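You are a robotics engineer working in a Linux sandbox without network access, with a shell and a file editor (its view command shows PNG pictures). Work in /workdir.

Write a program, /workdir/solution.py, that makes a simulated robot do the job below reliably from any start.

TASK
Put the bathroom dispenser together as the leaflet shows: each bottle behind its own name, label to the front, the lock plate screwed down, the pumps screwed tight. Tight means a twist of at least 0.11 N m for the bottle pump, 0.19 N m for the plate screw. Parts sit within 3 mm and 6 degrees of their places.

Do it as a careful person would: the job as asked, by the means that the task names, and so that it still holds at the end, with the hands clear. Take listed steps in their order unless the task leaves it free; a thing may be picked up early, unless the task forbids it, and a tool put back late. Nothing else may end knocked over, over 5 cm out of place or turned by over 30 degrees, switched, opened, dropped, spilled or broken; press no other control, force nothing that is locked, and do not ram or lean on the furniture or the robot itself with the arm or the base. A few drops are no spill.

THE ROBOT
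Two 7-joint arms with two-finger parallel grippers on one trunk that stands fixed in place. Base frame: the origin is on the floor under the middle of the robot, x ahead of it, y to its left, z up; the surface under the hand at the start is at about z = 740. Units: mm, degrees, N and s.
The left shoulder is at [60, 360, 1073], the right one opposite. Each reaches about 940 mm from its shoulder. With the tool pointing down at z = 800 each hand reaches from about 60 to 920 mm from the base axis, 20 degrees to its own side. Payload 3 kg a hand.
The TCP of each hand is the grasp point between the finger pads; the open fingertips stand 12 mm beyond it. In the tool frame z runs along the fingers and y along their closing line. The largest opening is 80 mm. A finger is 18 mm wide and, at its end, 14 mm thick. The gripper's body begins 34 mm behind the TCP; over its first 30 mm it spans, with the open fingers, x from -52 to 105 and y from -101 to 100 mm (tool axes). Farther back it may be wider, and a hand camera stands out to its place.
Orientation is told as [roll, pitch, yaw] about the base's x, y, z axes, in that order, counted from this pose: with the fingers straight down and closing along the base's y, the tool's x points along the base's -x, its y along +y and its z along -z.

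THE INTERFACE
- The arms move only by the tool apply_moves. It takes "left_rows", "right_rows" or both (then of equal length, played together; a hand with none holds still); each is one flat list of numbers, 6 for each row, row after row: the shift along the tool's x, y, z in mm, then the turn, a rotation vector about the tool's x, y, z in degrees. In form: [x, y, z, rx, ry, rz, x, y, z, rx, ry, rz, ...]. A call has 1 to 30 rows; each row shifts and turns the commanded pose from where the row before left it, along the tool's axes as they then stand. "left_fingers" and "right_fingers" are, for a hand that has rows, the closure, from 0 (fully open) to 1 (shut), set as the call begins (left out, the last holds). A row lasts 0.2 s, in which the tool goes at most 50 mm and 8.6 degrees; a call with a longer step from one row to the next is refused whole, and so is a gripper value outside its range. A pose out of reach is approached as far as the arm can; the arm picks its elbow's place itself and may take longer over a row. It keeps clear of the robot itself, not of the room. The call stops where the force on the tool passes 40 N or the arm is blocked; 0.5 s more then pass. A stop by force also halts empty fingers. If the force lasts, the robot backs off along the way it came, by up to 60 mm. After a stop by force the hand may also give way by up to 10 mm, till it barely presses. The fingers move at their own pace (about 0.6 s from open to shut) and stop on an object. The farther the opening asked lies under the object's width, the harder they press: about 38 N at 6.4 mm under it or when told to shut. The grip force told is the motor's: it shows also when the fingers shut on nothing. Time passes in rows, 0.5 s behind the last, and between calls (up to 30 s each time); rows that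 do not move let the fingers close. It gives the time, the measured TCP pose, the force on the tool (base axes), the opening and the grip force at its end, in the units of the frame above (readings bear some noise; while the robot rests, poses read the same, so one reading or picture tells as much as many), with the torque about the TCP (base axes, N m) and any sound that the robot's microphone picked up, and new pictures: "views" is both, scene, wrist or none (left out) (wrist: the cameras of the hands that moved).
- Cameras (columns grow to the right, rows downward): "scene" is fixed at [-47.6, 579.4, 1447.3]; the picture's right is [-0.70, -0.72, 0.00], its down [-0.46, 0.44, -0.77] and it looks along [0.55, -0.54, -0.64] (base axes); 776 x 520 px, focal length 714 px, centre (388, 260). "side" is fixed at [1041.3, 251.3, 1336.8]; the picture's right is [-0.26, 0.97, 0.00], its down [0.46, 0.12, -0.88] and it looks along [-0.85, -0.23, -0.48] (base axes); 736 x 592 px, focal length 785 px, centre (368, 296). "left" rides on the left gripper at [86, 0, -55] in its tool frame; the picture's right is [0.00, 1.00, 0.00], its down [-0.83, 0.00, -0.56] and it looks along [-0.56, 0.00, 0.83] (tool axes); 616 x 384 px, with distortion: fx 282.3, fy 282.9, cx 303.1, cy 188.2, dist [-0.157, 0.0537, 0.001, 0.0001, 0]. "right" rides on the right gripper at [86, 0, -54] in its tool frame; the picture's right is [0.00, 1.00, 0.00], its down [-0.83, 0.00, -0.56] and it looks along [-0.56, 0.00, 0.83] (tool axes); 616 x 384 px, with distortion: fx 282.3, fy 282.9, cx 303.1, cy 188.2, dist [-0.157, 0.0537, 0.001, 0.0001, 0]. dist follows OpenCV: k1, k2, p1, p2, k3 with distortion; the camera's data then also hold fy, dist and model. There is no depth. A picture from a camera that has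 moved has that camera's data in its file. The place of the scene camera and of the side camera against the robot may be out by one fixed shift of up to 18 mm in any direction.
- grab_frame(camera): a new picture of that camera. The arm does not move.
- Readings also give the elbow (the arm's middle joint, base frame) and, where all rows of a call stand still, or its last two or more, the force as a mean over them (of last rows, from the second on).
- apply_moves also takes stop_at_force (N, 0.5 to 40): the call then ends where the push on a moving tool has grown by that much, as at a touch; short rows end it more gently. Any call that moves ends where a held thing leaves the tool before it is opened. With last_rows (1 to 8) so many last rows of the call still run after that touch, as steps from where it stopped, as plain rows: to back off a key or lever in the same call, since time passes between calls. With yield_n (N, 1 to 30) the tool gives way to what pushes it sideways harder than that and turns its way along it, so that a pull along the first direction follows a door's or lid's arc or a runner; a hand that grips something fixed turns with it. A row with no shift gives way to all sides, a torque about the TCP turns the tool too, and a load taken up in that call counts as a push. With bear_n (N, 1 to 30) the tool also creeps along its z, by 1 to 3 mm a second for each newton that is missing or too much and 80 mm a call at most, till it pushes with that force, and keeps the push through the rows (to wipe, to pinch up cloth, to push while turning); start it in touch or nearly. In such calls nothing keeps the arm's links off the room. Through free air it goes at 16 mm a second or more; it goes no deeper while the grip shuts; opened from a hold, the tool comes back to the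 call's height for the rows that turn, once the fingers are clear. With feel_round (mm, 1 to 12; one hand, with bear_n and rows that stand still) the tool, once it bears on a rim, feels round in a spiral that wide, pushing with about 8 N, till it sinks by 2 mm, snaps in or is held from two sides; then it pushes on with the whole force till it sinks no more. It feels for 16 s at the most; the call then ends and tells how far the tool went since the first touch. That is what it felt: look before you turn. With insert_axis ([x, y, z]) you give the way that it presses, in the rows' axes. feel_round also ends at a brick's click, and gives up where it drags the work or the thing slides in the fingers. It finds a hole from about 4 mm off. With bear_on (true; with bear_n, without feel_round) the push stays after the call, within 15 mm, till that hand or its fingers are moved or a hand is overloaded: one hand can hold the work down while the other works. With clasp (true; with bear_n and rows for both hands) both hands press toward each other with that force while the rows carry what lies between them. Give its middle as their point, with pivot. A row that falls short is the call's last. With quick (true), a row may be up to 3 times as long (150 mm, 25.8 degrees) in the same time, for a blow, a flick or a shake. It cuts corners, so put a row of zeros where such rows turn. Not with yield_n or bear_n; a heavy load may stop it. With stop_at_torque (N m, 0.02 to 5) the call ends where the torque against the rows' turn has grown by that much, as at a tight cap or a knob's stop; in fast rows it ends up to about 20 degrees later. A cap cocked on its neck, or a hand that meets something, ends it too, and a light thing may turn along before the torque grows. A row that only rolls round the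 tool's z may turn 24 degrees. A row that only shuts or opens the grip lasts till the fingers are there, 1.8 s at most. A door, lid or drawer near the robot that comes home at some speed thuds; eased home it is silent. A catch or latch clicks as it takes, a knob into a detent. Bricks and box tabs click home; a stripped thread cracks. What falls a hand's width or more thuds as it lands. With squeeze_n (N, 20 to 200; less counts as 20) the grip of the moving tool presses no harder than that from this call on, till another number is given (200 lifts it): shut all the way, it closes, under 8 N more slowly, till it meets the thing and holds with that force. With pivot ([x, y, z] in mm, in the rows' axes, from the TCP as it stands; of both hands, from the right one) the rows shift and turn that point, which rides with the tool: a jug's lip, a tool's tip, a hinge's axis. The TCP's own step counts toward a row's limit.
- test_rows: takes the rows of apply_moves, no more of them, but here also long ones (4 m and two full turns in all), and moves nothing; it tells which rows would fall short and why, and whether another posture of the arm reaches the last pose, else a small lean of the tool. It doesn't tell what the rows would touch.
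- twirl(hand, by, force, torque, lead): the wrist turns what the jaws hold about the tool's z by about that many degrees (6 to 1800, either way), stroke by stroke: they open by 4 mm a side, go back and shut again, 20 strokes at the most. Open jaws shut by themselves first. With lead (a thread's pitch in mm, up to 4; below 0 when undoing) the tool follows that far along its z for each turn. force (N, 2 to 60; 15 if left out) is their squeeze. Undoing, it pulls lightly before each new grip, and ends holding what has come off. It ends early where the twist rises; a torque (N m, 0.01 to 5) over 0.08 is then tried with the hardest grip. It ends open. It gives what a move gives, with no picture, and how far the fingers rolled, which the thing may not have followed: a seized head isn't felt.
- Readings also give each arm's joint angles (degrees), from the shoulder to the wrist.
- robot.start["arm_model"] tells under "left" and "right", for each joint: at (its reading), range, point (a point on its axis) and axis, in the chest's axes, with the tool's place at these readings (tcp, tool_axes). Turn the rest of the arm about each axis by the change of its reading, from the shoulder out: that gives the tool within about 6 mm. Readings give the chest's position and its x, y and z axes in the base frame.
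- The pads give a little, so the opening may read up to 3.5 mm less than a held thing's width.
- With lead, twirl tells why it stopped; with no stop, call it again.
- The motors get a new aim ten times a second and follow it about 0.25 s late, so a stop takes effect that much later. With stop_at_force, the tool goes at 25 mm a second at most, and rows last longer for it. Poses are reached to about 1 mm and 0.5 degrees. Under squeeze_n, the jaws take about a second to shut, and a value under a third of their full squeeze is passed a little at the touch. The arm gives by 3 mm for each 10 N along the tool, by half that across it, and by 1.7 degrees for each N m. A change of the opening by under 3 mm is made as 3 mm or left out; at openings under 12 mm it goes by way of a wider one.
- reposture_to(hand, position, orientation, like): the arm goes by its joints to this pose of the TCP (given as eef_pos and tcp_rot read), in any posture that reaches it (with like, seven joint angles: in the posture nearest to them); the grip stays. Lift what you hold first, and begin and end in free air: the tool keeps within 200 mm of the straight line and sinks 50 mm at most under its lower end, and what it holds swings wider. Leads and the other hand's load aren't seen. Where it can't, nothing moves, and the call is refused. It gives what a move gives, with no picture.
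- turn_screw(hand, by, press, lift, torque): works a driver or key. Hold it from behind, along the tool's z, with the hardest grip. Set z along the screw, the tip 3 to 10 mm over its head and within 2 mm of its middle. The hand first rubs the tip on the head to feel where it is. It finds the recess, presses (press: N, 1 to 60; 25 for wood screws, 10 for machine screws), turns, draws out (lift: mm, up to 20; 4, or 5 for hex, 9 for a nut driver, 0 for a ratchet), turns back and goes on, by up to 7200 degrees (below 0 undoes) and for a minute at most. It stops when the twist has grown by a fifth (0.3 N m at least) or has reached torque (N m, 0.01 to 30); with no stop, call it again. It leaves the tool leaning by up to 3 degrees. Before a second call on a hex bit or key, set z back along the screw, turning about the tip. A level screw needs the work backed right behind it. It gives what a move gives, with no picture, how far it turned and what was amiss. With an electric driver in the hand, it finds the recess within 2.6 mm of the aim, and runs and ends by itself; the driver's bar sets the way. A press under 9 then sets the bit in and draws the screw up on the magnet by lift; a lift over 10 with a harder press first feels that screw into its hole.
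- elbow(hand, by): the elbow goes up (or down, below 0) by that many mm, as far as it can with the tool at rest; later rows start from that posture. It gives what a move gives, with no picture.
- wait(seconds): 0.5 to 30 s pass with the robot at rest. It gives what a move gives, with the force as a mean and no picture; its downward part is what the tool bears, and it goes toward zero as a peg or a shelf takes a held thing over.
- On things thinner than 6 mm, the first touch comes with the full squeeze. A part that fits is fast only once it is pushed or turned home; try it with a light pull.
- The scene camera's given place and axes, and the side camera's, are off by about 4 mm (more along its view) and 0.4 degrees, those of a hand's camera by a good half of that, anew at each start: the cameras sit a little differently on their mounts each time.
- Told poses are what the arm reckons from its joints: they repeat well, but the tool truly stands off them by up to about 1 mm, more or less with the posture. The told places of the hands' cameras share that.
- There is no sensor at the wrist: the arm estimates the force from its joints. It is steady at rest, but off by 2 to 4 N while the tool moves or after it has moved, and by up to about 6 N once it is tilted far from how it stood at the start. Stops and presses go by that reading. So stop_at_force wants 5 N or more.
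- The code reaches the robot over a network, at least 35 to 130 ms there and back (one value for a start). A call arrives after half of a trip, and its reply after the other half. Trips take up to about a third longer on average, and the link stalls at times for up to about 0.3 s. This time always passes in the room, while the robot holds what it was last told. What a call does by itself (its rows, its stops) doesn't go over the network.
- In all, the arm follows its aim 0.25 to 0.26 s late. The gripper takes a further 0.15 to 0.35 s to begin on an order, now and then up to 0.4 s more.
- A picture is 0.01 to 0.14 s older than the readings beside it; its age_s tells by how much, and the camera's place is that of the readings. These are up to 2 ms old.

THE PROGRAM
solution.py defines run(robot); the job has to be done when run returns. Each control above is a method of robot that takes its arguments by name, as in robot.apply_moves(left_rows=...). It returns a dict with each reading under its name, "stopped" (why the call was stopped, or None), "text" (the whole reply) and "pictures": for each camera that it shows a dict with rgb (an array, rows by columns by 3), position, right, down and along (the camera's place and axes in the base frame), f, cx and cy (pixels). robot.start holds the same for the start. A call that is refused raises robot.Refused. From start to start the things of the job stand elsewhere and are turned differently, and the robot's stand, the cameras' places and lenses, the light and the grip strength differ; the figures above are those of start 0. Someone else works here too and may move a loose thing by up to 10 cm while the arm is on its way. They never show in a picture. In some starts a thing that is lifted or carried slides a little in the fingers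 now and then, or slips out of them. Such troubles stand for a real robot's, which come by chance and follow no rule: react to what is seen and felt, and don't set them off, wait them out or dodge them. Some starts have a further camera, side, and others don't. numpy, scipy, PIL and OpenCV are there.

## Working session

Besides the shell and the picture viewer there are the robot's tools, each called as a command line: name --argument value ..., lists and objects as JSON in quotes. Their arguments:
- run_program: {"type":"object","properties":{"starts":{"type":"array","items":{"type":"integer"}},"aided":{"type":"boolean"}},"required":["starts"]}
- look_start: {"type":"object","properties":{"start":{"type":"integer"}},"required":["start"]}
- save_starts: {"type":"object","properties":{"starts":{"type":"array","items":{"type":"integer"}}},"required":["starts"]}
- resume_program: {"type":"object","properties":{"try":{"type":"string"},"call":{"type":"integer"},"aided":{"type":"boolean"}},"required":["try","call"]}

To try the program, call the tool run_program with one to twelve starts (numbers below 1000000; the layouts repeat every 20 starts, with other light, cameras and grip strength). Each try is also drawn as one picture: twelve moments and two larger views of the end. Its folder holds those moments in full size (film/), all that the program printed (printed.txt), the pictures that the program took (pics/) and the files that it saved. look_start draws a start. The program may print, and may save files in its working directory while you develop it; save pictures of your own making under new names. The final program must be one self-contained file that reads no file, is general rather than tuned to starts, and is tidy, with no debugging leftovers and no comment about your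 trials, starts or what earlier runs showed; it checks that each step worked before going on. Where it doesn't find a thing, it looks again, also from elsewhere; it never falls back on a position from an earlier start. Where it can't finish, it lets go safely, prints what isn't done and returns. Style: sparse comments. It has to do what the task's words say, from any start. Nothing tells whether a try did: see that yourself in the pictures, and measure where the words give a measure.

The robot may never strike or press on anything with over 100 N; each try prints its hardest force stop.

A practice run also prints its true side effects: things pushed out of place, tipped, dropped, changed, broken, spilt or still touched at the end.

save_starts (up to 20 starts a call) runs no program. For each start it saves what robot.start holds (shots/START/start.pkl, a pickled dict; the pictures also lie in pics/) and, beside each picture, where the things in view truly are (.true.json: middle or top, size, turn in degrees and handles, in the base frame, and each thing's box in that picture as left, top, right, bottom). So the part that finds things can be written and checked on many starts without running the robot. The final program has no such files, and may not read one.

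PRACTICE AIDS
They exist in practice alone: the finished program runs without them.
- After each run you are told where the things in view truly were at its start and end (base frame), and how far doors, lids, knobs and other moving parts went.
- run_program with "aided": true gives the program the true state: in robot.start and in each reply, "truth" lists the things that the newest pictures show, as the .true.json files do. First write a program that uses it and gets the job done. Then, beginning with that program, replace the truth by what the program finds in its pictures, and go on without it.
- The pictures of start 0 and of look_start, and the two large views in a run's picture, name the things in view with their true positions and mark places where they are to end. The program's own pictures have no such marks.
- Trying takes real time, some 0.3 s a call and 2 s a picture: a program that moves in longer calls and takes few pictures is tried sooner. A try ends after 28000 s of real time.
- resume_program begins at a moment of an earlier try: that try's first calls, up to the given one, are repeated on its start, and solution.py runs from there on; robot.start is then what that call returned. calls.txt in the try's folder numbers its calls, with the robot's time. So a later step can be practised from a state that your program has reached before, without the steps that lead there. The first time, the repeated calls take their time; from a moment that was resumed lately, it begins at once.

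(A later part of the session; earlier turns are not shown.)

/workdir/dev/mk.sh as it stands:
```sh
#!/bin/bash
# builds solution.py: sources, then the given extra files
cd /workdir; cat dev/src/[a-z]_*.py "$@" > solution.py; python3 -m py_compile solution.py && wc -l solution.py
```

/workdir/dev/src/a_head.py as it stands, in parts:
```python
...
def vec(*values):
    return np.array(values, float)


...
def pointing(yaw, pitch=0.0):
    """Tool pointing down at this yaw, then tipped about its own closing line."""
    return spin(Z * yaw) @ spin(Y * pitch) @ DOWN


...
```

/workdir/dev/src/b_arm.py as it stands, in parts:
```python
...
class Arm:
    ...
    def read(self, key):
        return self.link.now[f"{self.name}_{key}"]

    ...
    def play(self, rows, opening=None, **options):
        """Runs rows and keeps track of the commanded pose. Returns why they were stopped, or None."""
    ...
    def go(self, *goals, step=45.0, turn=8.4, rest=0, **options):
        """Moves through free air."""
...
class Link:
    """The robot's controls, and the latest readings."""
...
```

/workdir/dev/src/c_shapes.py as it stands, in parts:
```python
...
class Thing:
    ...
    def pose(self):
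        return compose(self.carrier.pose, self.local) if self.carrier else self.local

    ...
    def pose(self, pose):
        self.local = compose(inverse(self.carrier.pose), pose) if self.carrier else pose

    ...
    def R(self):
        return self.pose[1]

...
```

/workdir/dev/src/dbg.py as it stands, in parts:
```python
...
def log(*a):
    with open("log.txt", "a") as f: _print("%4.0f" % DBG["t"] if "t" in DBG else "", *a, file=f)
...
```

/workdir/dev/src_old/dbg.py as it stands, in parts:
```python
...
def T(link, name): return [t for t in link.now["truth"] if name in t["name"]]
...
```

run_program --starts '[26,21,25,29]' --aided true

```text
start 26: the program ran to its end; ended at 296 s after 178 calls; force stops 0; side effects: none; picture: runs/021_start26/film.png
truly, at the start (base frame, mm): shampoo dispenser bottle middle [403.0, 350.0, 817.0], turned -90.0 degrees; shower gel dispenser bottle middle [548.0, 340.0, 817.0], turned -90.0 degrees; lotion dispenser bottle middle [468.0, 255.0, 817.0], turned -90.0 degrees; lock plate middle [458.0, 50.0, 764.0], turned -90.0 degrees; bottle pump middle [401.0, -155.0, 823.0], turned -90.0 degrees; bottle pump middle [441.0, -245.0, 823.0], turned -90.0 degrees; bottle pump middle [531.0, -175.0, 823.0], turned -90.0 degrees; plate screw middle [378.0, 195.0, 762.0], turned -90.0 degrees; plate screw middle [378.0, 135.0, 762.0], turned -90.0 degrees; dispenser leaflet middle [732.0, 8.0, 873.0], turned -90.0 degrees; dispenser holder middle [563.0, 50.0, 811.0], turned -90.0 degrees; dispenser job board middle [478.0, 50.0, 800.0], turned -90.0 degrees
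truly, at the end (base frame, mm): shampoo dispenser bottle middle [563.0, 120.0, 829.0], turned -90.0 degrees; shower gel dispenser bottle middle [563.0, 50.0, 829.0], turned -90.0 degrees; lotion dispenser bottle middle [563.0, -20.0, 829.0], turned -90.0 degrees; lock plate middle [563.0, 49.0, 875.0], turned -90.0 degrees; bottle pump middle [401.0, -155.0, 823.0], turned -90.0 degrees; bottle pump middle [441.0, -245.0, 823.0], turned -90.0 degrees; bottle pump middle [531.0, -175.0, 823.0], turned -90.0 degrees; plate screw middle [378.0, 195.0, 762.0], turned -90.0 degrees; plate screw middle [378.0, 135.0, 762.0], turned -90.0 degrees; dispenser job board middle [478.0, 50.0, 800.0], turned -90.0 degrees; cross screwdriver middle [378.0, -10.0, 765.0], turned -90.0 degrees; dispenser holder middle [563.0, 50.0, 811.0], turned -90.0 degrees; dispenser leaflet middle [732.0, 8.0, 873.0], turned -90.0 degrees
Trying again: no hand can get at the screw.
Trying again: no hand can get at the screw.
Trying again: no hand can get at the screw.
.py", line 1693, in run
    job.assemble()
    ~~~~~~~~~~~~^^
  File "solution.py", line 1603, in assemble
    self.attempt(self.insert_screw, screw, y)
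    ~~~~~~~~~~~~^^^^^^^^^^^^^^^^^^^^^^^^^^^^^
  File "solution.py", line 1568, in attempt
    raise Trouble("gave up")
<run_path>.Trouble: gave up

start 21: the program ran to its end; ended at 304 s after 174 calls; force stops 0; side effects: none; picture: runs/021_start21/film.png
truly, at the start (base frame, mm): shampoo dispenser bottle middle [353.0, 200.0, 817.0], turned -90.0 degrees; shower gel dispenser bottle middle [498.0, 190.0, 817.0], turned -90.0 degrees; lotion dispenser bottle middle [431.0, 123.0, 817.0], turned 102.0 degrees; lock plate middle [408.0, -100.0, 764.0], turned -90.0 degrees; bottle pump middle [351.0, -305.0, 823.0], turned -90.0 degrees; bottle pump middle [391.0, -395.0, 823.0], turned -90.0 degrees; bottle pump middle [481.0, -325.0, 823.0], turned -90.0 degrees; plate screw middle [328.0, 45.0, 762.0], turned -90.0 degrees; dispenser leaflet middle [685.0, -100.0, 873.0], turned -90.0 degrees; dispenser holder middle [513.0, -100.0, 811.0], turned -90.0 degrees; dispenser job board middle [428.0, -100.0, 800.0], turned -90.0 degrees
truly, at the end (base frame, mm): shampoo dispenser bottle middle [513.0, -30.0, 829.0], turned -90.0 degrees; shower gel dispenser bottle middle [513.0, -100.0, 829.0], turned -90.0 degrees; lotion dispenser bottle middle [513.0, -171.0, 829.0], turned -90.0 degrees; lock plate middle [514.0, -101.0, 875.0], turned -90.0 degrees; bottle pump middle [351.0, -305.0, 823.0], turned -90.0 degrees; bottle pump middle [391.0, -395.0, 823.0], turned -90.0 degrees; bottle pump middle [481.0, -325.0, 823.0], turned -90.0 degrees; plate screw middle [328.0, 45.0, 762.0], turned -90.0 degrees; plate screw middle [328.0, -15.0, 762.0], turned -90.0 degrees; dispenser job board middle [428.0, -100.0, 800.0],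 turned -90.0 degrees; cross screwdriver middle [328.0, -160.0, 765.0], turned -90.0 degrees; dispenser holder middle [513.0, -100.0, 811.0], turned -90.0 degrees; dispenser leaflet middle [685.0, -100.0, 873.0], turned -90.0 degrees
Trying again: no hand can get at the screw.
Trying again: no hand can get at the screw.
Trying again: no hand can get at the screw.
.py", line 1693, in run
    job.assemble()
    ~~~~~~~~~~~~^^
  File "solution.py", line 1603, in assemble
    self.attempt(self.insert_screw, screw, y)
    ~~~~~~~~~~~~^^^^^^^^^^^^^^^^^^^^^^^^^^^^^
  File "solution.py", line 1568, in attempt
    raise Trouble("gave up")
<run_path>.Trouble: gave up

start 25: the program ran to its end; ended at 326 s after 194 calls; force stops 0; side effects: bathset plate is still touched; picture: runs/021_start25/film.png
truly, at the start (base frame, mm): shampoo dispenser bottle middle [386.0, 278.0, 817.0], turned -65.0 degrees; shower gel dispenser bottle middle [548.0, 290.0, 817.0], turned -90.0 degrees; lotion dispenser bottle middle [468.0, 205.0, 817.0], turned -90.0 degrees; lock plate middle [458.0, 0.0, 764.0], turned -90.0 degrees; bottle pump middle [401.0, -205.0, 823.0], turned -90.0 degrees; bottle pump middle [441.0, -295.0, 823.0], turned -90.0 degrees; bottle pump middle [531.0, -225.0, 823.0], turned -90.0 degrees; plate screw middle [378.0, 145.0, 762.0], turned -90.0 degrees; plate screw middle [378.0, 85.0, 762.0], turned -90.0 degrees; dispenser leaflet middle [738.0, 17.0, 873.0], turned -91.0 degrees; dispenser holder middle [563.0, 0.0, 811.0], turned -90.0 degrees; dispenser job board middle [478.0, 0.0, 800.0], turned -90.0 degrees; cross screwdriver middle [378.0, -60.0, 765.0], turned -90.0 degrees
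truly, at the end (base frame, mm): shampoo dispenser bottle middle [563.0, 70.0, 829.0], turned -90.0 degrees; shower gel dispenser bottle middle [563.0, 0.0, 829.0], turned -90.0 degrees; lotion dispenser bottle middle [563.0, -70.0, 829.0], turned -90.0 degrees; lock plate middle [565.0, 2.0, 925.0], turned -90.0 degrees; bottle pump middle [401.0, -205.0, 823.0], turned -90.0 degrees; bottle pump middle [441.0, -295.0, 823.0], turned -90.0 degrees; bottle pump middle [531.0, -225.0, 823.0], turned -90.0 degrees; plate screw middle [378.0, 145.0, 762.0], turned -90.0 degrees; plate screw middle [378.0, 85.0, 762.0], turned -90.0 degrees; dispenser holder middle [563.0, 0.0, 811.0], turned -90.0 degrees; dispenser leaflet middle [738.0, 17.0, 873.0], turned -91.0 degrees; dispenser job board middle [478.0, 0.0, 800.0], turned -90.0 degrees; cross screwdriver middle [378.0, -60.0, 765.0], turned -90.0 degrees
Trying again: the lock plate stays 24 mm above its place.
Trying again: the lock plate stays 18 mm above its place.
Trying again: the lock plate stays 7 mm above its place.
ll last):
  File "solution.py", line 1693, in run
    job.assemble()
    ~~~~~~~~~~~~^^
  File "solution.py", line 1601, in assemble
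    self.attempt(self.lay_plate)
    ~~~~~~~~~~~~^^^^^^^^^^^^^^^^
  File "solution.py", line 1568, in attempt
    raise Trouble("gave up")
<run_path>.Trouble: gave up

start 29: the program ran to its end; ended at 322 s after 186 calls; force stops 0; side effects: none; picture: runs/021_start29/film.png
truly, at the start (base frame, mm): shampoo dispenser bottle middle [449.0, 175.0, 817.0], turned 83.0 degrees; shower gel dispenser bottle middle [598.0, 190.0, 817.0], turned -90.0 degrees; lotion dispenser bottle middle [518.0, 105.0, 817.0], turned -90.0 degrees; lock plate middle [508.0, -100.0, 764.0], turned -90.0 degrees; bottle pump middle [451.0, -305.0, 823.0], turned -90.0 degrees; bottle pump middle [491.0, -395.0, 823.0], turned -90.0 degrees; bottle pump middle [581.0, -325.0, 823.0], turned -90.0 degrees; plate screw middle [447.0, 88.0, 754.0], turned -56.0 degrees; plate screw middle [428.0, -15.0, 762.0], turned -90.0 degrees; cross screwdriver middle [428.0, -160.0, 765.0], turned -90.0 degrees; dispenser holder middle [613.0, -100.0, 811.0], turned -90.0 degrees; dispenser job board middle [528.0, -100.0, 800.0], turned -90.0 degrees; dispenser leaflet middle [785.0, -100.0, 873.0], turned -90.0 degrees
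truly, at the end (base frame, mm): shampoo dispenser bottle middle [613.0, -30.0, 829.0], turned -90.0 degrees; shower gel dispenser bottle middle [613.0, -100.0, 829.0], turned -90.0 degrees; lotion dispenser bottle middle [613.0, -170.0, 829.0], turned -90.0 degrees; lock plate middle [614.0, -99.0, 875.0], turned -90.0 degrees; bottle pump middle [451.0, -305.0, 823.0], turned -90.0 degrees; bottle pump middle [491.0, -395.0, 823.0], turned -90.0 degrees; bottle pump middle [581.0, -325.0, 823.0], turned -90.0 degrees; plate screw middle [446.0, 88.0, 753.0], turned -104.0 degrees; plate screw middle [428.0, -15.0, 762.0], turned -90.0 degrees; dispenser job board middle [528.0, -100.0, 800.0], turned -90.0 degrees; cross screwdriver middle [428.0, -160.0, 765.0], turned -90.0 degrees; dispenser holder middle [613.0, -100.0, 811.0], turned -90.0 degrees; dispenser leaflet middle [785.0, -100.0, 873.0], turned -90.0 degrees
Trying again: no hand can get at the screw.
Trying again: no hand can get at the screw.
Trying again: no hand can get at the screw.
.py", line 1693, in run
    job.assemble()
    ~~~~~~~~~~~~^^
  File "solution.py", line 1603, in assemble
    self.attempt(self.insert_screw, screw, y)
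    ~~~~~~~~~~~~^^^^^^^^^^^^^^^^^^^^^^^^^^^^^
  File "solution.py", line 1568, in attempt
    raise Trouble("gave up")
<run_path>.Trouble: gave up
```

```bash
cd /workdir; sed -n '/# take_plate\|# find lock plate/,$p' runs/021_start25/log.txt | cut -c1-150 | grep -v '^ *File\|^    [a-z]\|~~\|plan\|# ' | sed 's/ q \[.*//' | head -n 70; for s in 26 21 29; do sed -n '/# lay_plate/,/# insert_screw/p' runs/021_start$s/log.txt | cut -c1-150 | grep -v 'view\|#'; done
```

```text
 174  view 35 left [441.8   1.9 929.6] [0.0, -0.3, -30.0]
 174   fit lock plate m1.00 v35 [456.9   0.1 761.8] yaw 0.2 tilt 0.0 d [-0.6  0.1  0. ] 0.0  | err  -1.1   0.1   0.3 tyaw 0 tilt 0
 184  view 36 right [454.7   0.3 929.9] [-0.2, -0.1, 90.5]
 184   fit lock plate m1.00 v36 [458.8   0.3 761.8] yaw 0.1 tilt 0.0 d [2.  0.2 0. ] 0.1  | err   0.8   0.3   0.3 tyaw 0 tilt 0
 186  view 37 right [457.3   0.2 790.8] [0.0, 0.1, 90.5]
 186   fit lock plate m0.88 v37 [458.4   0.6 761.8] yaw 0.1 tilt 0.0 d [-0.4  0.2  0. ] 0.0  | err   0.4   0.6   0.3 tyaw 0 tilt 0
 188   sink -> False r [458.3   1.2 771.3] [0.0, 0.1, 90.0] F [0.1, -0.9, -0.4] Tz 0.22 w 60.1
 192   close_on -> None r [458.2   0.9 771.6] [-0.1, 0.1, 90.0] F [-0.8, -0.3, -0.1] Tz 0.15 w 43.7
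 200  view 38 left [547.3 288.3 948.3] [0.0, 0.1, -30.1]
 200   fit shower gel m0.80 v38 [547.  289.8 749.8] yaw -0.7 tilt 0.0 d [-0.4 -0.5  0. ] 0.9  | err  -1.0  -0.2  -0.2 tyaw 0 tilt 0
 204  view 39 left [547.2 290.6 929.1] [-0.2, 0.1, -90.7]
 204   fit shower gel m0.72 v39 [547.3 290.8 749.8] yaw 0.1 tilt 0.0 d [0.3 1.  0. ] 0.8  | err  -0.7   0.8  -0.2 tyaw 0 tilt 0
 206  view 40 left [546.8 291.  908.2] [-0.2, 0.1, -89.8]
 206   fit shower gel m0.81 v40 [547.2 289.2 749.8] yaw 0.2 tilt 0.0 d [-0.1 -1.5  0. ] 0.1  | err  -0.8  -0.8  -0.2 tyaw 0 tilt 0
 211   sink -> False l [547.5 289.2 853.6] [-0.2, 0.1, -89.8] F [-1.0, 0.6, -2.2] Tz 0.11 w 66.0
 213   close_on -> None l [547.6 289.2 853.7] [-0.2, 0.1, -89.8] F [-1.0, 0.8, -2.3] Tz 0.11 w 49.9
 220  view 41 left [ 415.4  135.3 1021.6] [-0.1, 0.1, 29.8]
 220   fit holder     m1.00 v41 [562.8   1.  749.8] yaw 0.2 tilt 0.0 d [0.9 1.4 0. ] 0.2  | err  -0.2   1.0   1.8 tyaw 0 tilt 0
 225  view 42 left [ 563.3    1.5 1022.1] [0.1, -0.1, -89.6]
 225   fit shower gel m0.91 v42 [563.4   2.  918.6] yaw 0.5 tilt 0.9 d [-0.1  0.7  0.3] 1.0 HELD | err  -0.7  -1.0   0.6 tyaw 0 tilt 0
 227  view 43 left [563.1   1.4 901.9] [0.2, -0.8, -89.7]
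 227   fit shower gel m0.95 v43 [563.4  -0.3 798.4] yaw 0.5 tilt 0.4 d [-0. -1.  0.] 0.4 HELD | err  -0.9  -1.0   0.4 tyaw 0 tilt 1
 230   sink -> False l [563.2   1.9 869.2] [-0.1, -1.0, -90.1] F [-0.7, -4.6, -1.1] Tz 0.11 w 49.9
 232    >> stopped in row 5 (left hand): the force on the tool changed by as much as was asked; the commanded pose now lies on the row's line
 232   lower -> 0.8 l [563.2   1.9 866.1] [0.0, -0.7, -90.1] F [-0.4, -4.1, -2.1] Tz -0.06 w 49.9
 238  view 44 left [511.8  12.  950.1] [0.2, -14.3, -29.9]
 238   fit shower gel m0.83 v44 [560.8   0.7 762.6] yaw -2.8 tilt 0.2 d [-2.4  0.3  0. ] 2.9  | err  -2.3   0.9   0.6 tyaw 0 tilt 0
 238   faces shower gel bottle yaw 0 {0: 0.44} | err  -0.2   1.0  -0.2 tyaw 0 tilt 0
 246  view 45 right [426.2 -17.  929.4] [-0.1, 0.1, 90.0]
 246   fit holder     m0.90 v45 [564.2   1.7 749.8] yaw -0.0 tilt 0.0 d [1.4 0.7 0. ] 0.2  | err   1.2   1.7   1.8 tyaw 0 tilt 0
 249  view 46 right [564.2   2.3 930. ] [-0.1, 0.1, 90.0]
 249   fit lock plate m0.87 v46 [564.2   1.1 921.6] yaw 0.1 tilt 0.3 d [ 0.  -0.9  1.3] 0.2 HELD | err   0.2   0.1   1.1 tyaw 0 tilt 0
 251  view 47 right [563.9   2.8 911.4] [0.1, -0.4, 90.0]
 251   fit lock plate m0.96 v47 [563.9   1.8 902.8] yaw 0.0 tilt 0.3 d [-0.   0.1 -0.2] 0.1 HELD | err  -0.1  -0.3   1.3 tyaw 0 tilt 0
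 253    >> stopped in row 4 (right hand): the force on the tool changed by as much as was asked; the commanded pose now lies on the row's lin
 253   sink -> True r [564.8   3.2 905.6] [0.1, -0.4, 90.0] F [0.5, -0.1, -1.5] Tz 0.12 w 43.7
 253   lower -> 25.2 r [564.8   3.2 905.6] [0.1, -0.4, 90.0] F [0.5, -0.1, -1.5] Tz 0.12 w 43.7
 270    >> the right tool went since the first touch: [-0.2, 1.6, -0.4]
 271    >> stopped in row 3 (right hand): the force on the tool changed by as much as was asked; the commanded pose now lies on the row's lin
 271   sink -> True r [563.3   4.4 904.9] [-0.1, -0.3, 89.2] F [0.2, -0.6, 0.7] Tz 0.04 w 43.7
 271   lower -> 24.5 r [563.3   4.4 904.9] [-0.1, -0.3, 89.2] F [0.2, -0.6, 0.7] Tz 0.04 w 43.7
 271   feel_in -> 24.5 r [563.3   4.4 904.9] [-0.1, -0.3, 89.2] F [0.2, -0.6, 0.7] Tz 0.04 w 43.7
 271 PRINT Trying again: the lock plate stays 24 mm above its place.
 275  view 48 right [427.  -16.6 929.9] [-0.2, 0.2, 90.2]
 275   fit holder     m0.47 v48 [565.7   1.6 749.8] yaw -0.4 tilt 0.0 d [ 1.5 -0.1  0. ] 0.4  | err   2.7   1.6   1.8 tyaw 0 tilt 0
 277  view 49 right [566.1   2.7 930.1] [-0.2, -0.1, 89.7]
 277   fit lock plate m0.88 v49 [566.1   1.6 922.2] yaw -0.2 tilt 0.5 d [-0.  -0.   0.6] 0.4 HELD | err   0.1  -0.4   0.7 tyaw 0 tilt 0
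 279  view 50 right [565.8   3.1 912.4] [0.0, -0.6, 89.7]
 279   fit lock plate m0.97 v50 [565.8   2.  904.4] yaw -0.3 tilt 0.1 d [ 0.  -0.  -0.1] 0.0 HELD | err   0.8   0.0   0.9 tyaw 0 tilt 0
 283    >> stopped in row 3 (right hand): the force on the tool changed by as much as was asked; the commanded pose now lies on the row's lin
 283   sink -> True r [565.9   3.2 905.1] [0.0, -0.6, 89.7] F [0.1, -1.1, -0.2] Tz 0.29 w 43.7
 283   lower -> 25.3 r [565.9   3.2 905.1] [0.0, -0.6, 89.7] F [0.1, -1.1, -0.2] Tz 0.29 w 43.7
 300    >> the right tool went since the first touch: [-0.7, -0.4, -7.5]
 300    >> stopped in row 2 (right hand): it sank and bears again, or is held from two sides; the commanded pose is now the measured one
 302    >> stopped in row 2 (right hand): the force on the tool changed by as much as was asked; the commanded pose now lies on the row's lin
 302   sink -> True r [565.5   2.8 897.6] [-0.3, -1.7, 89.6] F [-0.7, -1.0, -0.8] Tz -0.06 w 43.7
 302   lower -> 17.7 r [565.5   2.8 897.6] [-0.3, -1.7, 89.6] F [-0.7, -1.0, -0.8] Tz -0.06 w 43.7
 302   feel_in -> 17.7 r [565.5   2.8 897.6] [-0.3, -1.7, 89.6] F [-0.7, -1.0, -0.8] Tz -0.06 w 43.7
 302 PRINT Trying again: the lock plate stays 18 mm above its place.
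 306  view 51 right [420.1 -22.9 943. ] [-0.3, 0.1, 89.9]
 306   fit holder     m0.71 v51 [565.5   1.7 749.8] yaw -0.3 tilt 0.0 d [-0.2  0.   0. ] 0.1  | err   2.5   1.7   1.8 tyaw 0 tilt 0
 309  view 52 right [566.8   2.  929.6] [0.0, -0.6, 89.6]
 309   fit lock plate m0.86 v52 [566.8   1.1 922.5] yaw -0.5 tilt 5.3 d [0.  0.2 0.9] 5.2 HELD | err  -0.2  -0.1   1.0 tyaw -1 tilt 6
 310  view 53 right [565.6   2.7 910.5] [-0.3, 4.7, 90.0]
 310   fit lock plate m0.93 v53 [565.6   0.8 903.6] yaw 0.1 tilt 0.4 d [-0.  -0.4  0.1] 0.2 HELD | err   0.6  -0.2   1.1 tyaw 0 tilt 1
 316    >> stopped in row 5 (right hand): the force on the tool changed by as much as was asked; the commanded pose now lies on the row's lin
 316   sink -> True r [566.    2.7 896.3] [-0.1, 4.7, 89.6] F [-0.8, -1.0, -0.5] Tz 0.09 w 43.7
 316   lower -> 17.6 r [566.    2.7 896.3] [-0.1, 4.7, 89.6] F [-0.8, -1.0, -0.5] Tz 0.09 w 43.7
 322    >> the right tool went since the first touch: [-1.8, -1.0, -10.7]
 322    >> stopped in row 2 (right hand): it sank and bears again, or is held from two sides; the commanded pose is now the measured one
 237   fit holder     m0.33 v42 [563.7  49.9 750.2] yaw 0.0 tilt 0.0 d [-0.6  0.5  0. ] 0.2  | err   0.7  -0.1   2.2 tyaw 0 tilt 0
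 242   fit holder     m0.73 v43 [563.7  49.  750.2] yaw -0.0 tilt 0.0 d [-0.6 -0.4  0. ] 0.1  | err   0.7  -1.0   2.2 tyaw 0 tilt 0
 248   fit lock plate m0.94 v44 [564.1  49.2 919.7] yaw -0.4 tilt 0.2 d [0.  0.1 0.4] 0.2 HELD | err   0.1   0.2   0.2 tyaw 0 tilt 0
 250   fit lock plate m0.90 v45 [563.   49.8 904. ] yaw 0.1 tilt 0.6 d [ 0.   0.8 -0.7] 0.4 HELD | err  -0.0   0.8   0.5 tyaw 0 tilt 0
 252    >> stopped in row 4 (right hand): the force on the tool changed by as much as was asked; the commanded pose now lies on the row's lin
 252   sink -> True r [564.7  48.9 905.5] [0.1, 0.0, 90.2] F [0.5, 0.1, 0.6] Tz 0.13 w 43.7
 252   lower -> 22.6 r [564.7  48.9 905.5] [0.1, 0.0, 90.2] F [0.5, 0.1, 0.6] Tz 0.13 w 43.7
 271    >> the right tool went since the first touch: [-1.5, -0.7, 0.2]
 271   sink -> False r [563.2  47.6 884.9] [0.3, 0.3, 90.3] F [0.3, -0.2, 1.3] Tz 0.08 w 43.7
 273    >> stopped in row 4 (right hand): the force on the tool changed by as much as was asked; the commanded pose now lies on the row's lin
 273   lower -> 1.5 r [563.5  49.2 884.4] [0.2, 0.2, 90.3] F [-0.2, 0.0, 3.2] Tz 0.1 w 43.7
 273   feel_in -> 1.5 r [563.5  49.2 884.4] [0.2, 0.2, 90.3] F [-0.2, 0.0, 3.2] Tz 0.1 w 43.7
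 279   fit lock plate m1.00 v46 [563.7  48.9 872.2] yaw 0.3 tilt 0.0 d [ 0.  -0.1  0. ] 0.3  | err   0.7  -0.1  -0.3 tyaw 0 tilt 0
 272   fit holder     m1.00 v45 [ 513.2 -100.2  749.8] yaw -0.1 tilt 0.0 d [-1.6 -0.1  0. ] 0.1  | err   0.2  -0.2   1.8 tyaw 0 tilt 0
 275   fit lock plate m0.83 v46 [ 513.  -100.6  920.5] yaw -0.5 tilt 0.5 d [-0.1  0.1  0.2] 0.3 HELD | err  -0.1   0.4   0.0 tyaw 0 tilt 0
 276   fit lock plate m0.93 v47 [ 513.1 -100.2  903.4] yaw 0.1 tilt 0.1 d [ 0.1  0.3 -0.3] 0.2 HELD | err   0.1  -0.2  -0.1 tyaw 0 tilt 0
 279   sink -> False r [ 512.9 -101.   885.3] [0.1, -0.2, 90.1] F [-0.5, -1.0, 0.0] Tz -0.13 w 43.7
 281    >> stopped in row 5 (right hand): the force on the tool changed by as much as was asked; the commanded pose now lies on the row's lin
 281   lower -> 2.3 r [ 513.6 -101.   883.8] [0.1, -0.2, 90.1] F [-2.0, -2.5, 2.0] Tz -0.07 w 43.7
 287   fit lock plate m1.00 v48 [ 513.6 -101.2  871.8] yaw 0.1 tilt 0.0 d [ 0.4 -1.  -0. ] 0.2  | err  -0.4  -0.2  -0.7 tyaw 0 tilt 0
 276   fit holder     m0.90 v42 [614.4 -99.5 749.9] yaw -0.0 tilt 0.0 d [0.4 0.7 0. ] 0.1  | err   1.4   0.5   1.9 tyaw 0 tilt 0
 278   fit lock plate m0.85 v43 [ 614.7 -101.2  920. ] yaw 0.2 tilt 0.7 d [ 0.  -1.3  1.2] 0.7 HELD | err   0.7  -0.2   1.5 tyaw 0 tilt 0
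 280   fit lock plate m0.95 v44 [614.1 -99.1 903.4] yaw 0.1 tilt 0.4 d [-0.1  0.3 -0.4] 0.4 HELD | err   0.2  -0.1   0.9 tyaw 0 tilt 1
 284    >> stopped in row 4 (right hand): the force on the tool changed by as much as was asked; the commanded pose now lies on the row's lin
 284   sink -> True r [615.  -98.1 906.6] [-0.1, -0.5, 90.0] F [0.0, -0.2, 0.4] Tz 0.05 w 43.6
 284   lower -> 24.8 r [615.  -98.1 906.6] [-0.1, -0.5, 90.0] F [0.0, -0.2, 0.4] Tz 0.05 w 43.6
 303    >> the right tool went since the first touch: [-1.2, -0.7, -21.8]
 303    >> stopped in row 2 (right hand): it sank and bears again, or is held from two sides; the commanded pose is now the measured one
 303   sink -> False r [614.8 -99.4 885.2] [0.1, -0.5, 89.9] F [-0.7, -0.7, -1.6] Tz 0.07 w 43.6
 305    >> stopped in row 5 (right hand): the force on the tool changed by as much as was asked; the commanded pose now lies on the row's lin
 305   lower -> 3.1 r [614.3 -98.9 884.9] [0.0, -0.5, 89.9] F [-0.1, -0.7, -0.2] Tz 0.13 w 43.6
 305   feel_in -> 3.1 r [614.3 -98.9 884.9] [0.0, -0.5, 89.9] F [-0.1, -0.7, -0.2] Tz 0.13 w 43.6
 311   fit lock plate m0.95 v45 [614.8 -99.8 871.9] yaw 0.1 tilt 0.0 d [ 0.4 -0.3  0. ] 0.1  | err   0.8  -0.8  -0.6 tyaw 0 tilt 0
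```

```bash
cd /workdir; cat > dev/e15.py <<'EOF'
def run(robot):
    link = Link(robot); L, R = Arm(link, "left"), Arm(link, "right")
    L.go((vec(400, 540, 1090), pointing(0)))
    for at, yaw in (((563, 0, 1030), 90), ((463, -100, 1030), 90), ((513, 120, 1060), 180)):
        for gain, dz, stop in ((0, 2.5, 0), (1, 2.5, 0), (0.6, 2.5, 0), (0.6, 1.5, 0), (0.6, 2.5, 8)):
            Rm = pointing(yaw); T = vec(*at)
            R.go((T + (-60, 30, 50), pointing(yaw - 10))); R.go((T + Z * 25, Rm)); R.go((T, Rm), step=30.0)
            out = [(R.pose[0] - T)[:2]]; z = []
            for k in range(8):
                p, A = R.pose; e = T - p
                move = A.T @ vec(gain * e[0], gain * e[1], -dz)
                R.play([[*move, 0, 0, 0]], **({"stop_at_force": stop} if stop else {}))
                out.append((R.pose[0] - T)[:2]); z.append(R.pose[0][2] - T[2])
            log(gain, dz, stop, " ".join("%4.1f,%4.1f " % tuple(o) for o in out), np.round(z[-1], 1), R.read("tcp_rot"))
EOF
dev/mk.sh dev/src/dbg.py dev/e15.py
```

```text
1703 solution.py
```

run_program --starts '[25]' --aided true

```text
start 25: the program ran to its end; ended at 145 s after 166 calls; force stops 0; side effects: none; picture: runs/022_start25/film.png
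truly, at the start (base frame, mm): shampoo dispenser bottle middle [386.0, 278.0, 817.0], turned -65.0 degrees; shower gel dispenser bottle middle [548.0, 290.0, 817.0], turned -90.0 degrees; lotion dispenser bottle middle [468.0, 205.0, 817.0], turned -90.0 degrees; lock plate middle [458.0, 0.0, 764.0], turned -90.0 degrees; bottle pump middle [401.0, -205.0, 823.0], turned -90.0 degrees; bottle pump middle [441.0, -295.0, 823.0], turned -90.0 degrees; bottle pump middle [531.0, -225.0, 823.0], turned -90.0 degrees; plate screw middle [378.0, 145.0, 762.0], turned -90.0 degrees; plate screw middle [378.0, 85.0, 762.0], turned -90.0 degrees; dispenser leaflet middle [738.0, 17.0, 873.0], turned -91.0 degrees; dispenser holder middle [563.0, 0.0, 811.0], turned -90.0 degrees; dispenser job board middle [478.0, 0.0, 800.0], turned -90.0 degrees; cross screwdriver middle [378.0, -60.0, 765.0], turned -90.0 degrees
truly, at the end (base frame, mm): shampoo dispenser bottle middle [386.0, 278.0, 817.0], turned -65.0 degrees; shower gel dispenser bottle middle [548.0, 290.0, 817.0], turned -90.0 degrees; lotion dispenser bottle middle [468.0, 205.0, 817.0], turned -90.0 degrees; lock plate middle [458.0, 0.0, 764.0], turned -90.0 degrees; bottle pump middle [401.0, -205.0, 823.0], turned -90.0 degrees; bottle pump middle [441.0, -295.0, 823.0], turned -90.0 degrees; bottle pump middle [531.0, -225.0, 823.0], turned -90.0 degrees; plate screw middle [378.0, 145.0, 762.0], turned -90.0 degrees; plate screw middle [378.0, 85.0, 762.0], turned -90.0 degrees; dispenser holder middle [563.0, 0.0, 811.0], turned -90.0 degrees; dispenser job board middle [478.0, 0.0, 800.0], turned -90.0 degrees; dispenser leaflet middle [738.0, 17.0, 873.0], turned -91.0 degrees; cross screwdriver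 middle [378.0, -60.0, 765.0], turned -90.0 degrees
```

```bash
cd /workdir; cat runs/022_start25/log.txt | cut -c1-170
```

```text
  13 0 2.5 0 -0.2, 0.8  -0.2, 0.2  -0.1, 0.3  -0.2, 0.3  -0.3, 0.1  -0.3, 0.4  -0.6, 0.2  -0.4, 0.4  -0.1, 0.3  -19.5 [-0.1, -0.1, 89.7]
  23 1 2.5 0 -0.6,-0.1   0.2, 0.5   0.7,-0.6  -0.9, 0.1   0.3, 0.1   0.1, 0.3  -0.6,-0.2   0.8, 0.3  -0.7,-0.1  -20.0 [0.1, -0.1, 90.0]
  32 0.6 2.5 0 -0.5,-0.0   0.3, 0.2  -0.2, 0.3   0.2, 0.3   0.1, 0.1  -0.1,-0.8   0.0,-0.3  -0.1,-0.3  -0.6, 0.7  -20.1 [0.1, 0.1, 89.8]
  41 0.6 1.5 0  0.2, 0.4  -0.6,-0.0   0.0, 0.2  -0.3, 0.4   0.4,-0.6  -0.2, 0.3   0.2,-0.7  -0.2, 0.2  -0.2, 0.1  -12.3 [0.0, 0.1, 89.8]
  51 0.6 2.5 8 -0.4, 0.3   0.2, 0.3   0.0, 0.4  -0.1,-0.2   0.1,-0.0  -0.2, 0.2   0.0,-0.0   0.5,-0.8   0.0, 0.2  -20.2 [-0.2, 0.0, 90.0]
  60 0 2.5 0 -0.3, 0.4  -0.5, 0.4  -0.4, 0.3  -0.3, 0.4  -0.2, 0.2  -0.4, 0.4  -0.3, 0.3  -0.4, 0.3  -0.2, 0.5  -19.7 [-0.1, 0.0, 89.9]
  70 1 2.5 0  0.1, 0.1   0.2, 0.0  -0.3,-0.2  -0.3,-0.2   0.3, 0.3   0.1, 0.1   0.3, 0.2  -0.7,-0.2   0.3, 0.1  -20.1 [0.1, 0.1, 90.2]
  79 0.6 2.5 0 -0.2,-0.4   0.0, 0.2   0.2, 0.1   0.2, 0.1   0.2, 0.2   0.4, 0.1  -0.7,-0.1   0.3, 0.1   0.2, 0.2  -19.8 [0.0, 0.1, 90.1]
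  88 0.6 1.5 0  0.4, 0.6  -0.5,-0.2   0.0, 0.4   0.2,-0.1  -0.2, 0.2   0.3,-0.2   0.3,-0.1   0.5,-0.1  -0.5,-0.2  -12.2 [0.1, 0.0, 90.0]
  97 0.6 2.5 8 -0.5, 0.1   0.1, 0.0   0.3, 0.2   0.2, 0.3   0.2, 0.3  -0.4,-0.1  -0.1,-0.2  -0.6,-0.1   0.5, 0.1  -20.1 [-0.1, 0.2, 89.7]
 108 0 2.5 0 -0.3, 0.1  -0.4, 0.0   0.4,-0.7  -0.1,-0.1   0.0, 0.0   0.1, 0.0  -0.1, 0.2   0.1, 0.0   0.1,-0.1  -20.2 [0.0, -0.2, -180.0]
 117 1 2.5 0  0.0,-0.2   0.2,-0.1   0.4,-0.2  -0.9,-0.1   0.4, 0.3   0.6, 0.3  -0.8,-0.3   0.4, 0.7  -0.1,-1.1  -20.3 [0.0, 0.0, 179.7]
 127 0.6 2.5 0 -0.4,-0.3   0.0,-0.6   0.0,-0.4   0.2, 0.2   0.1, 0.2   0.1, 0.1   0.1, 0.2   0.0, 0.2   0.3, 0.2  -19.4 [-0.1, 0.2, 179.8]
 136 0.6 1.5 0  0.7,-0.4   0.0, 0.3   0.2, 0.4  -0.2,-0.3  -0.5,-0.2   0.1,-0.1   0.2, 0.0   0.1, 0.0   0.2, 0.1  -11.7 [0.2, -0.1, 179.9]
 145 0.6 2.5 8 -0.4,-0.4  -0.5,-0.5   0.7, 0.2   0.6, 0.2  -0.6,-0.2  -0.4, 0.0  -0.1, 0.3   0.1, 0.0  -0.1, 0.5  -19.6 [0.2, 0.1, 179.9]
```

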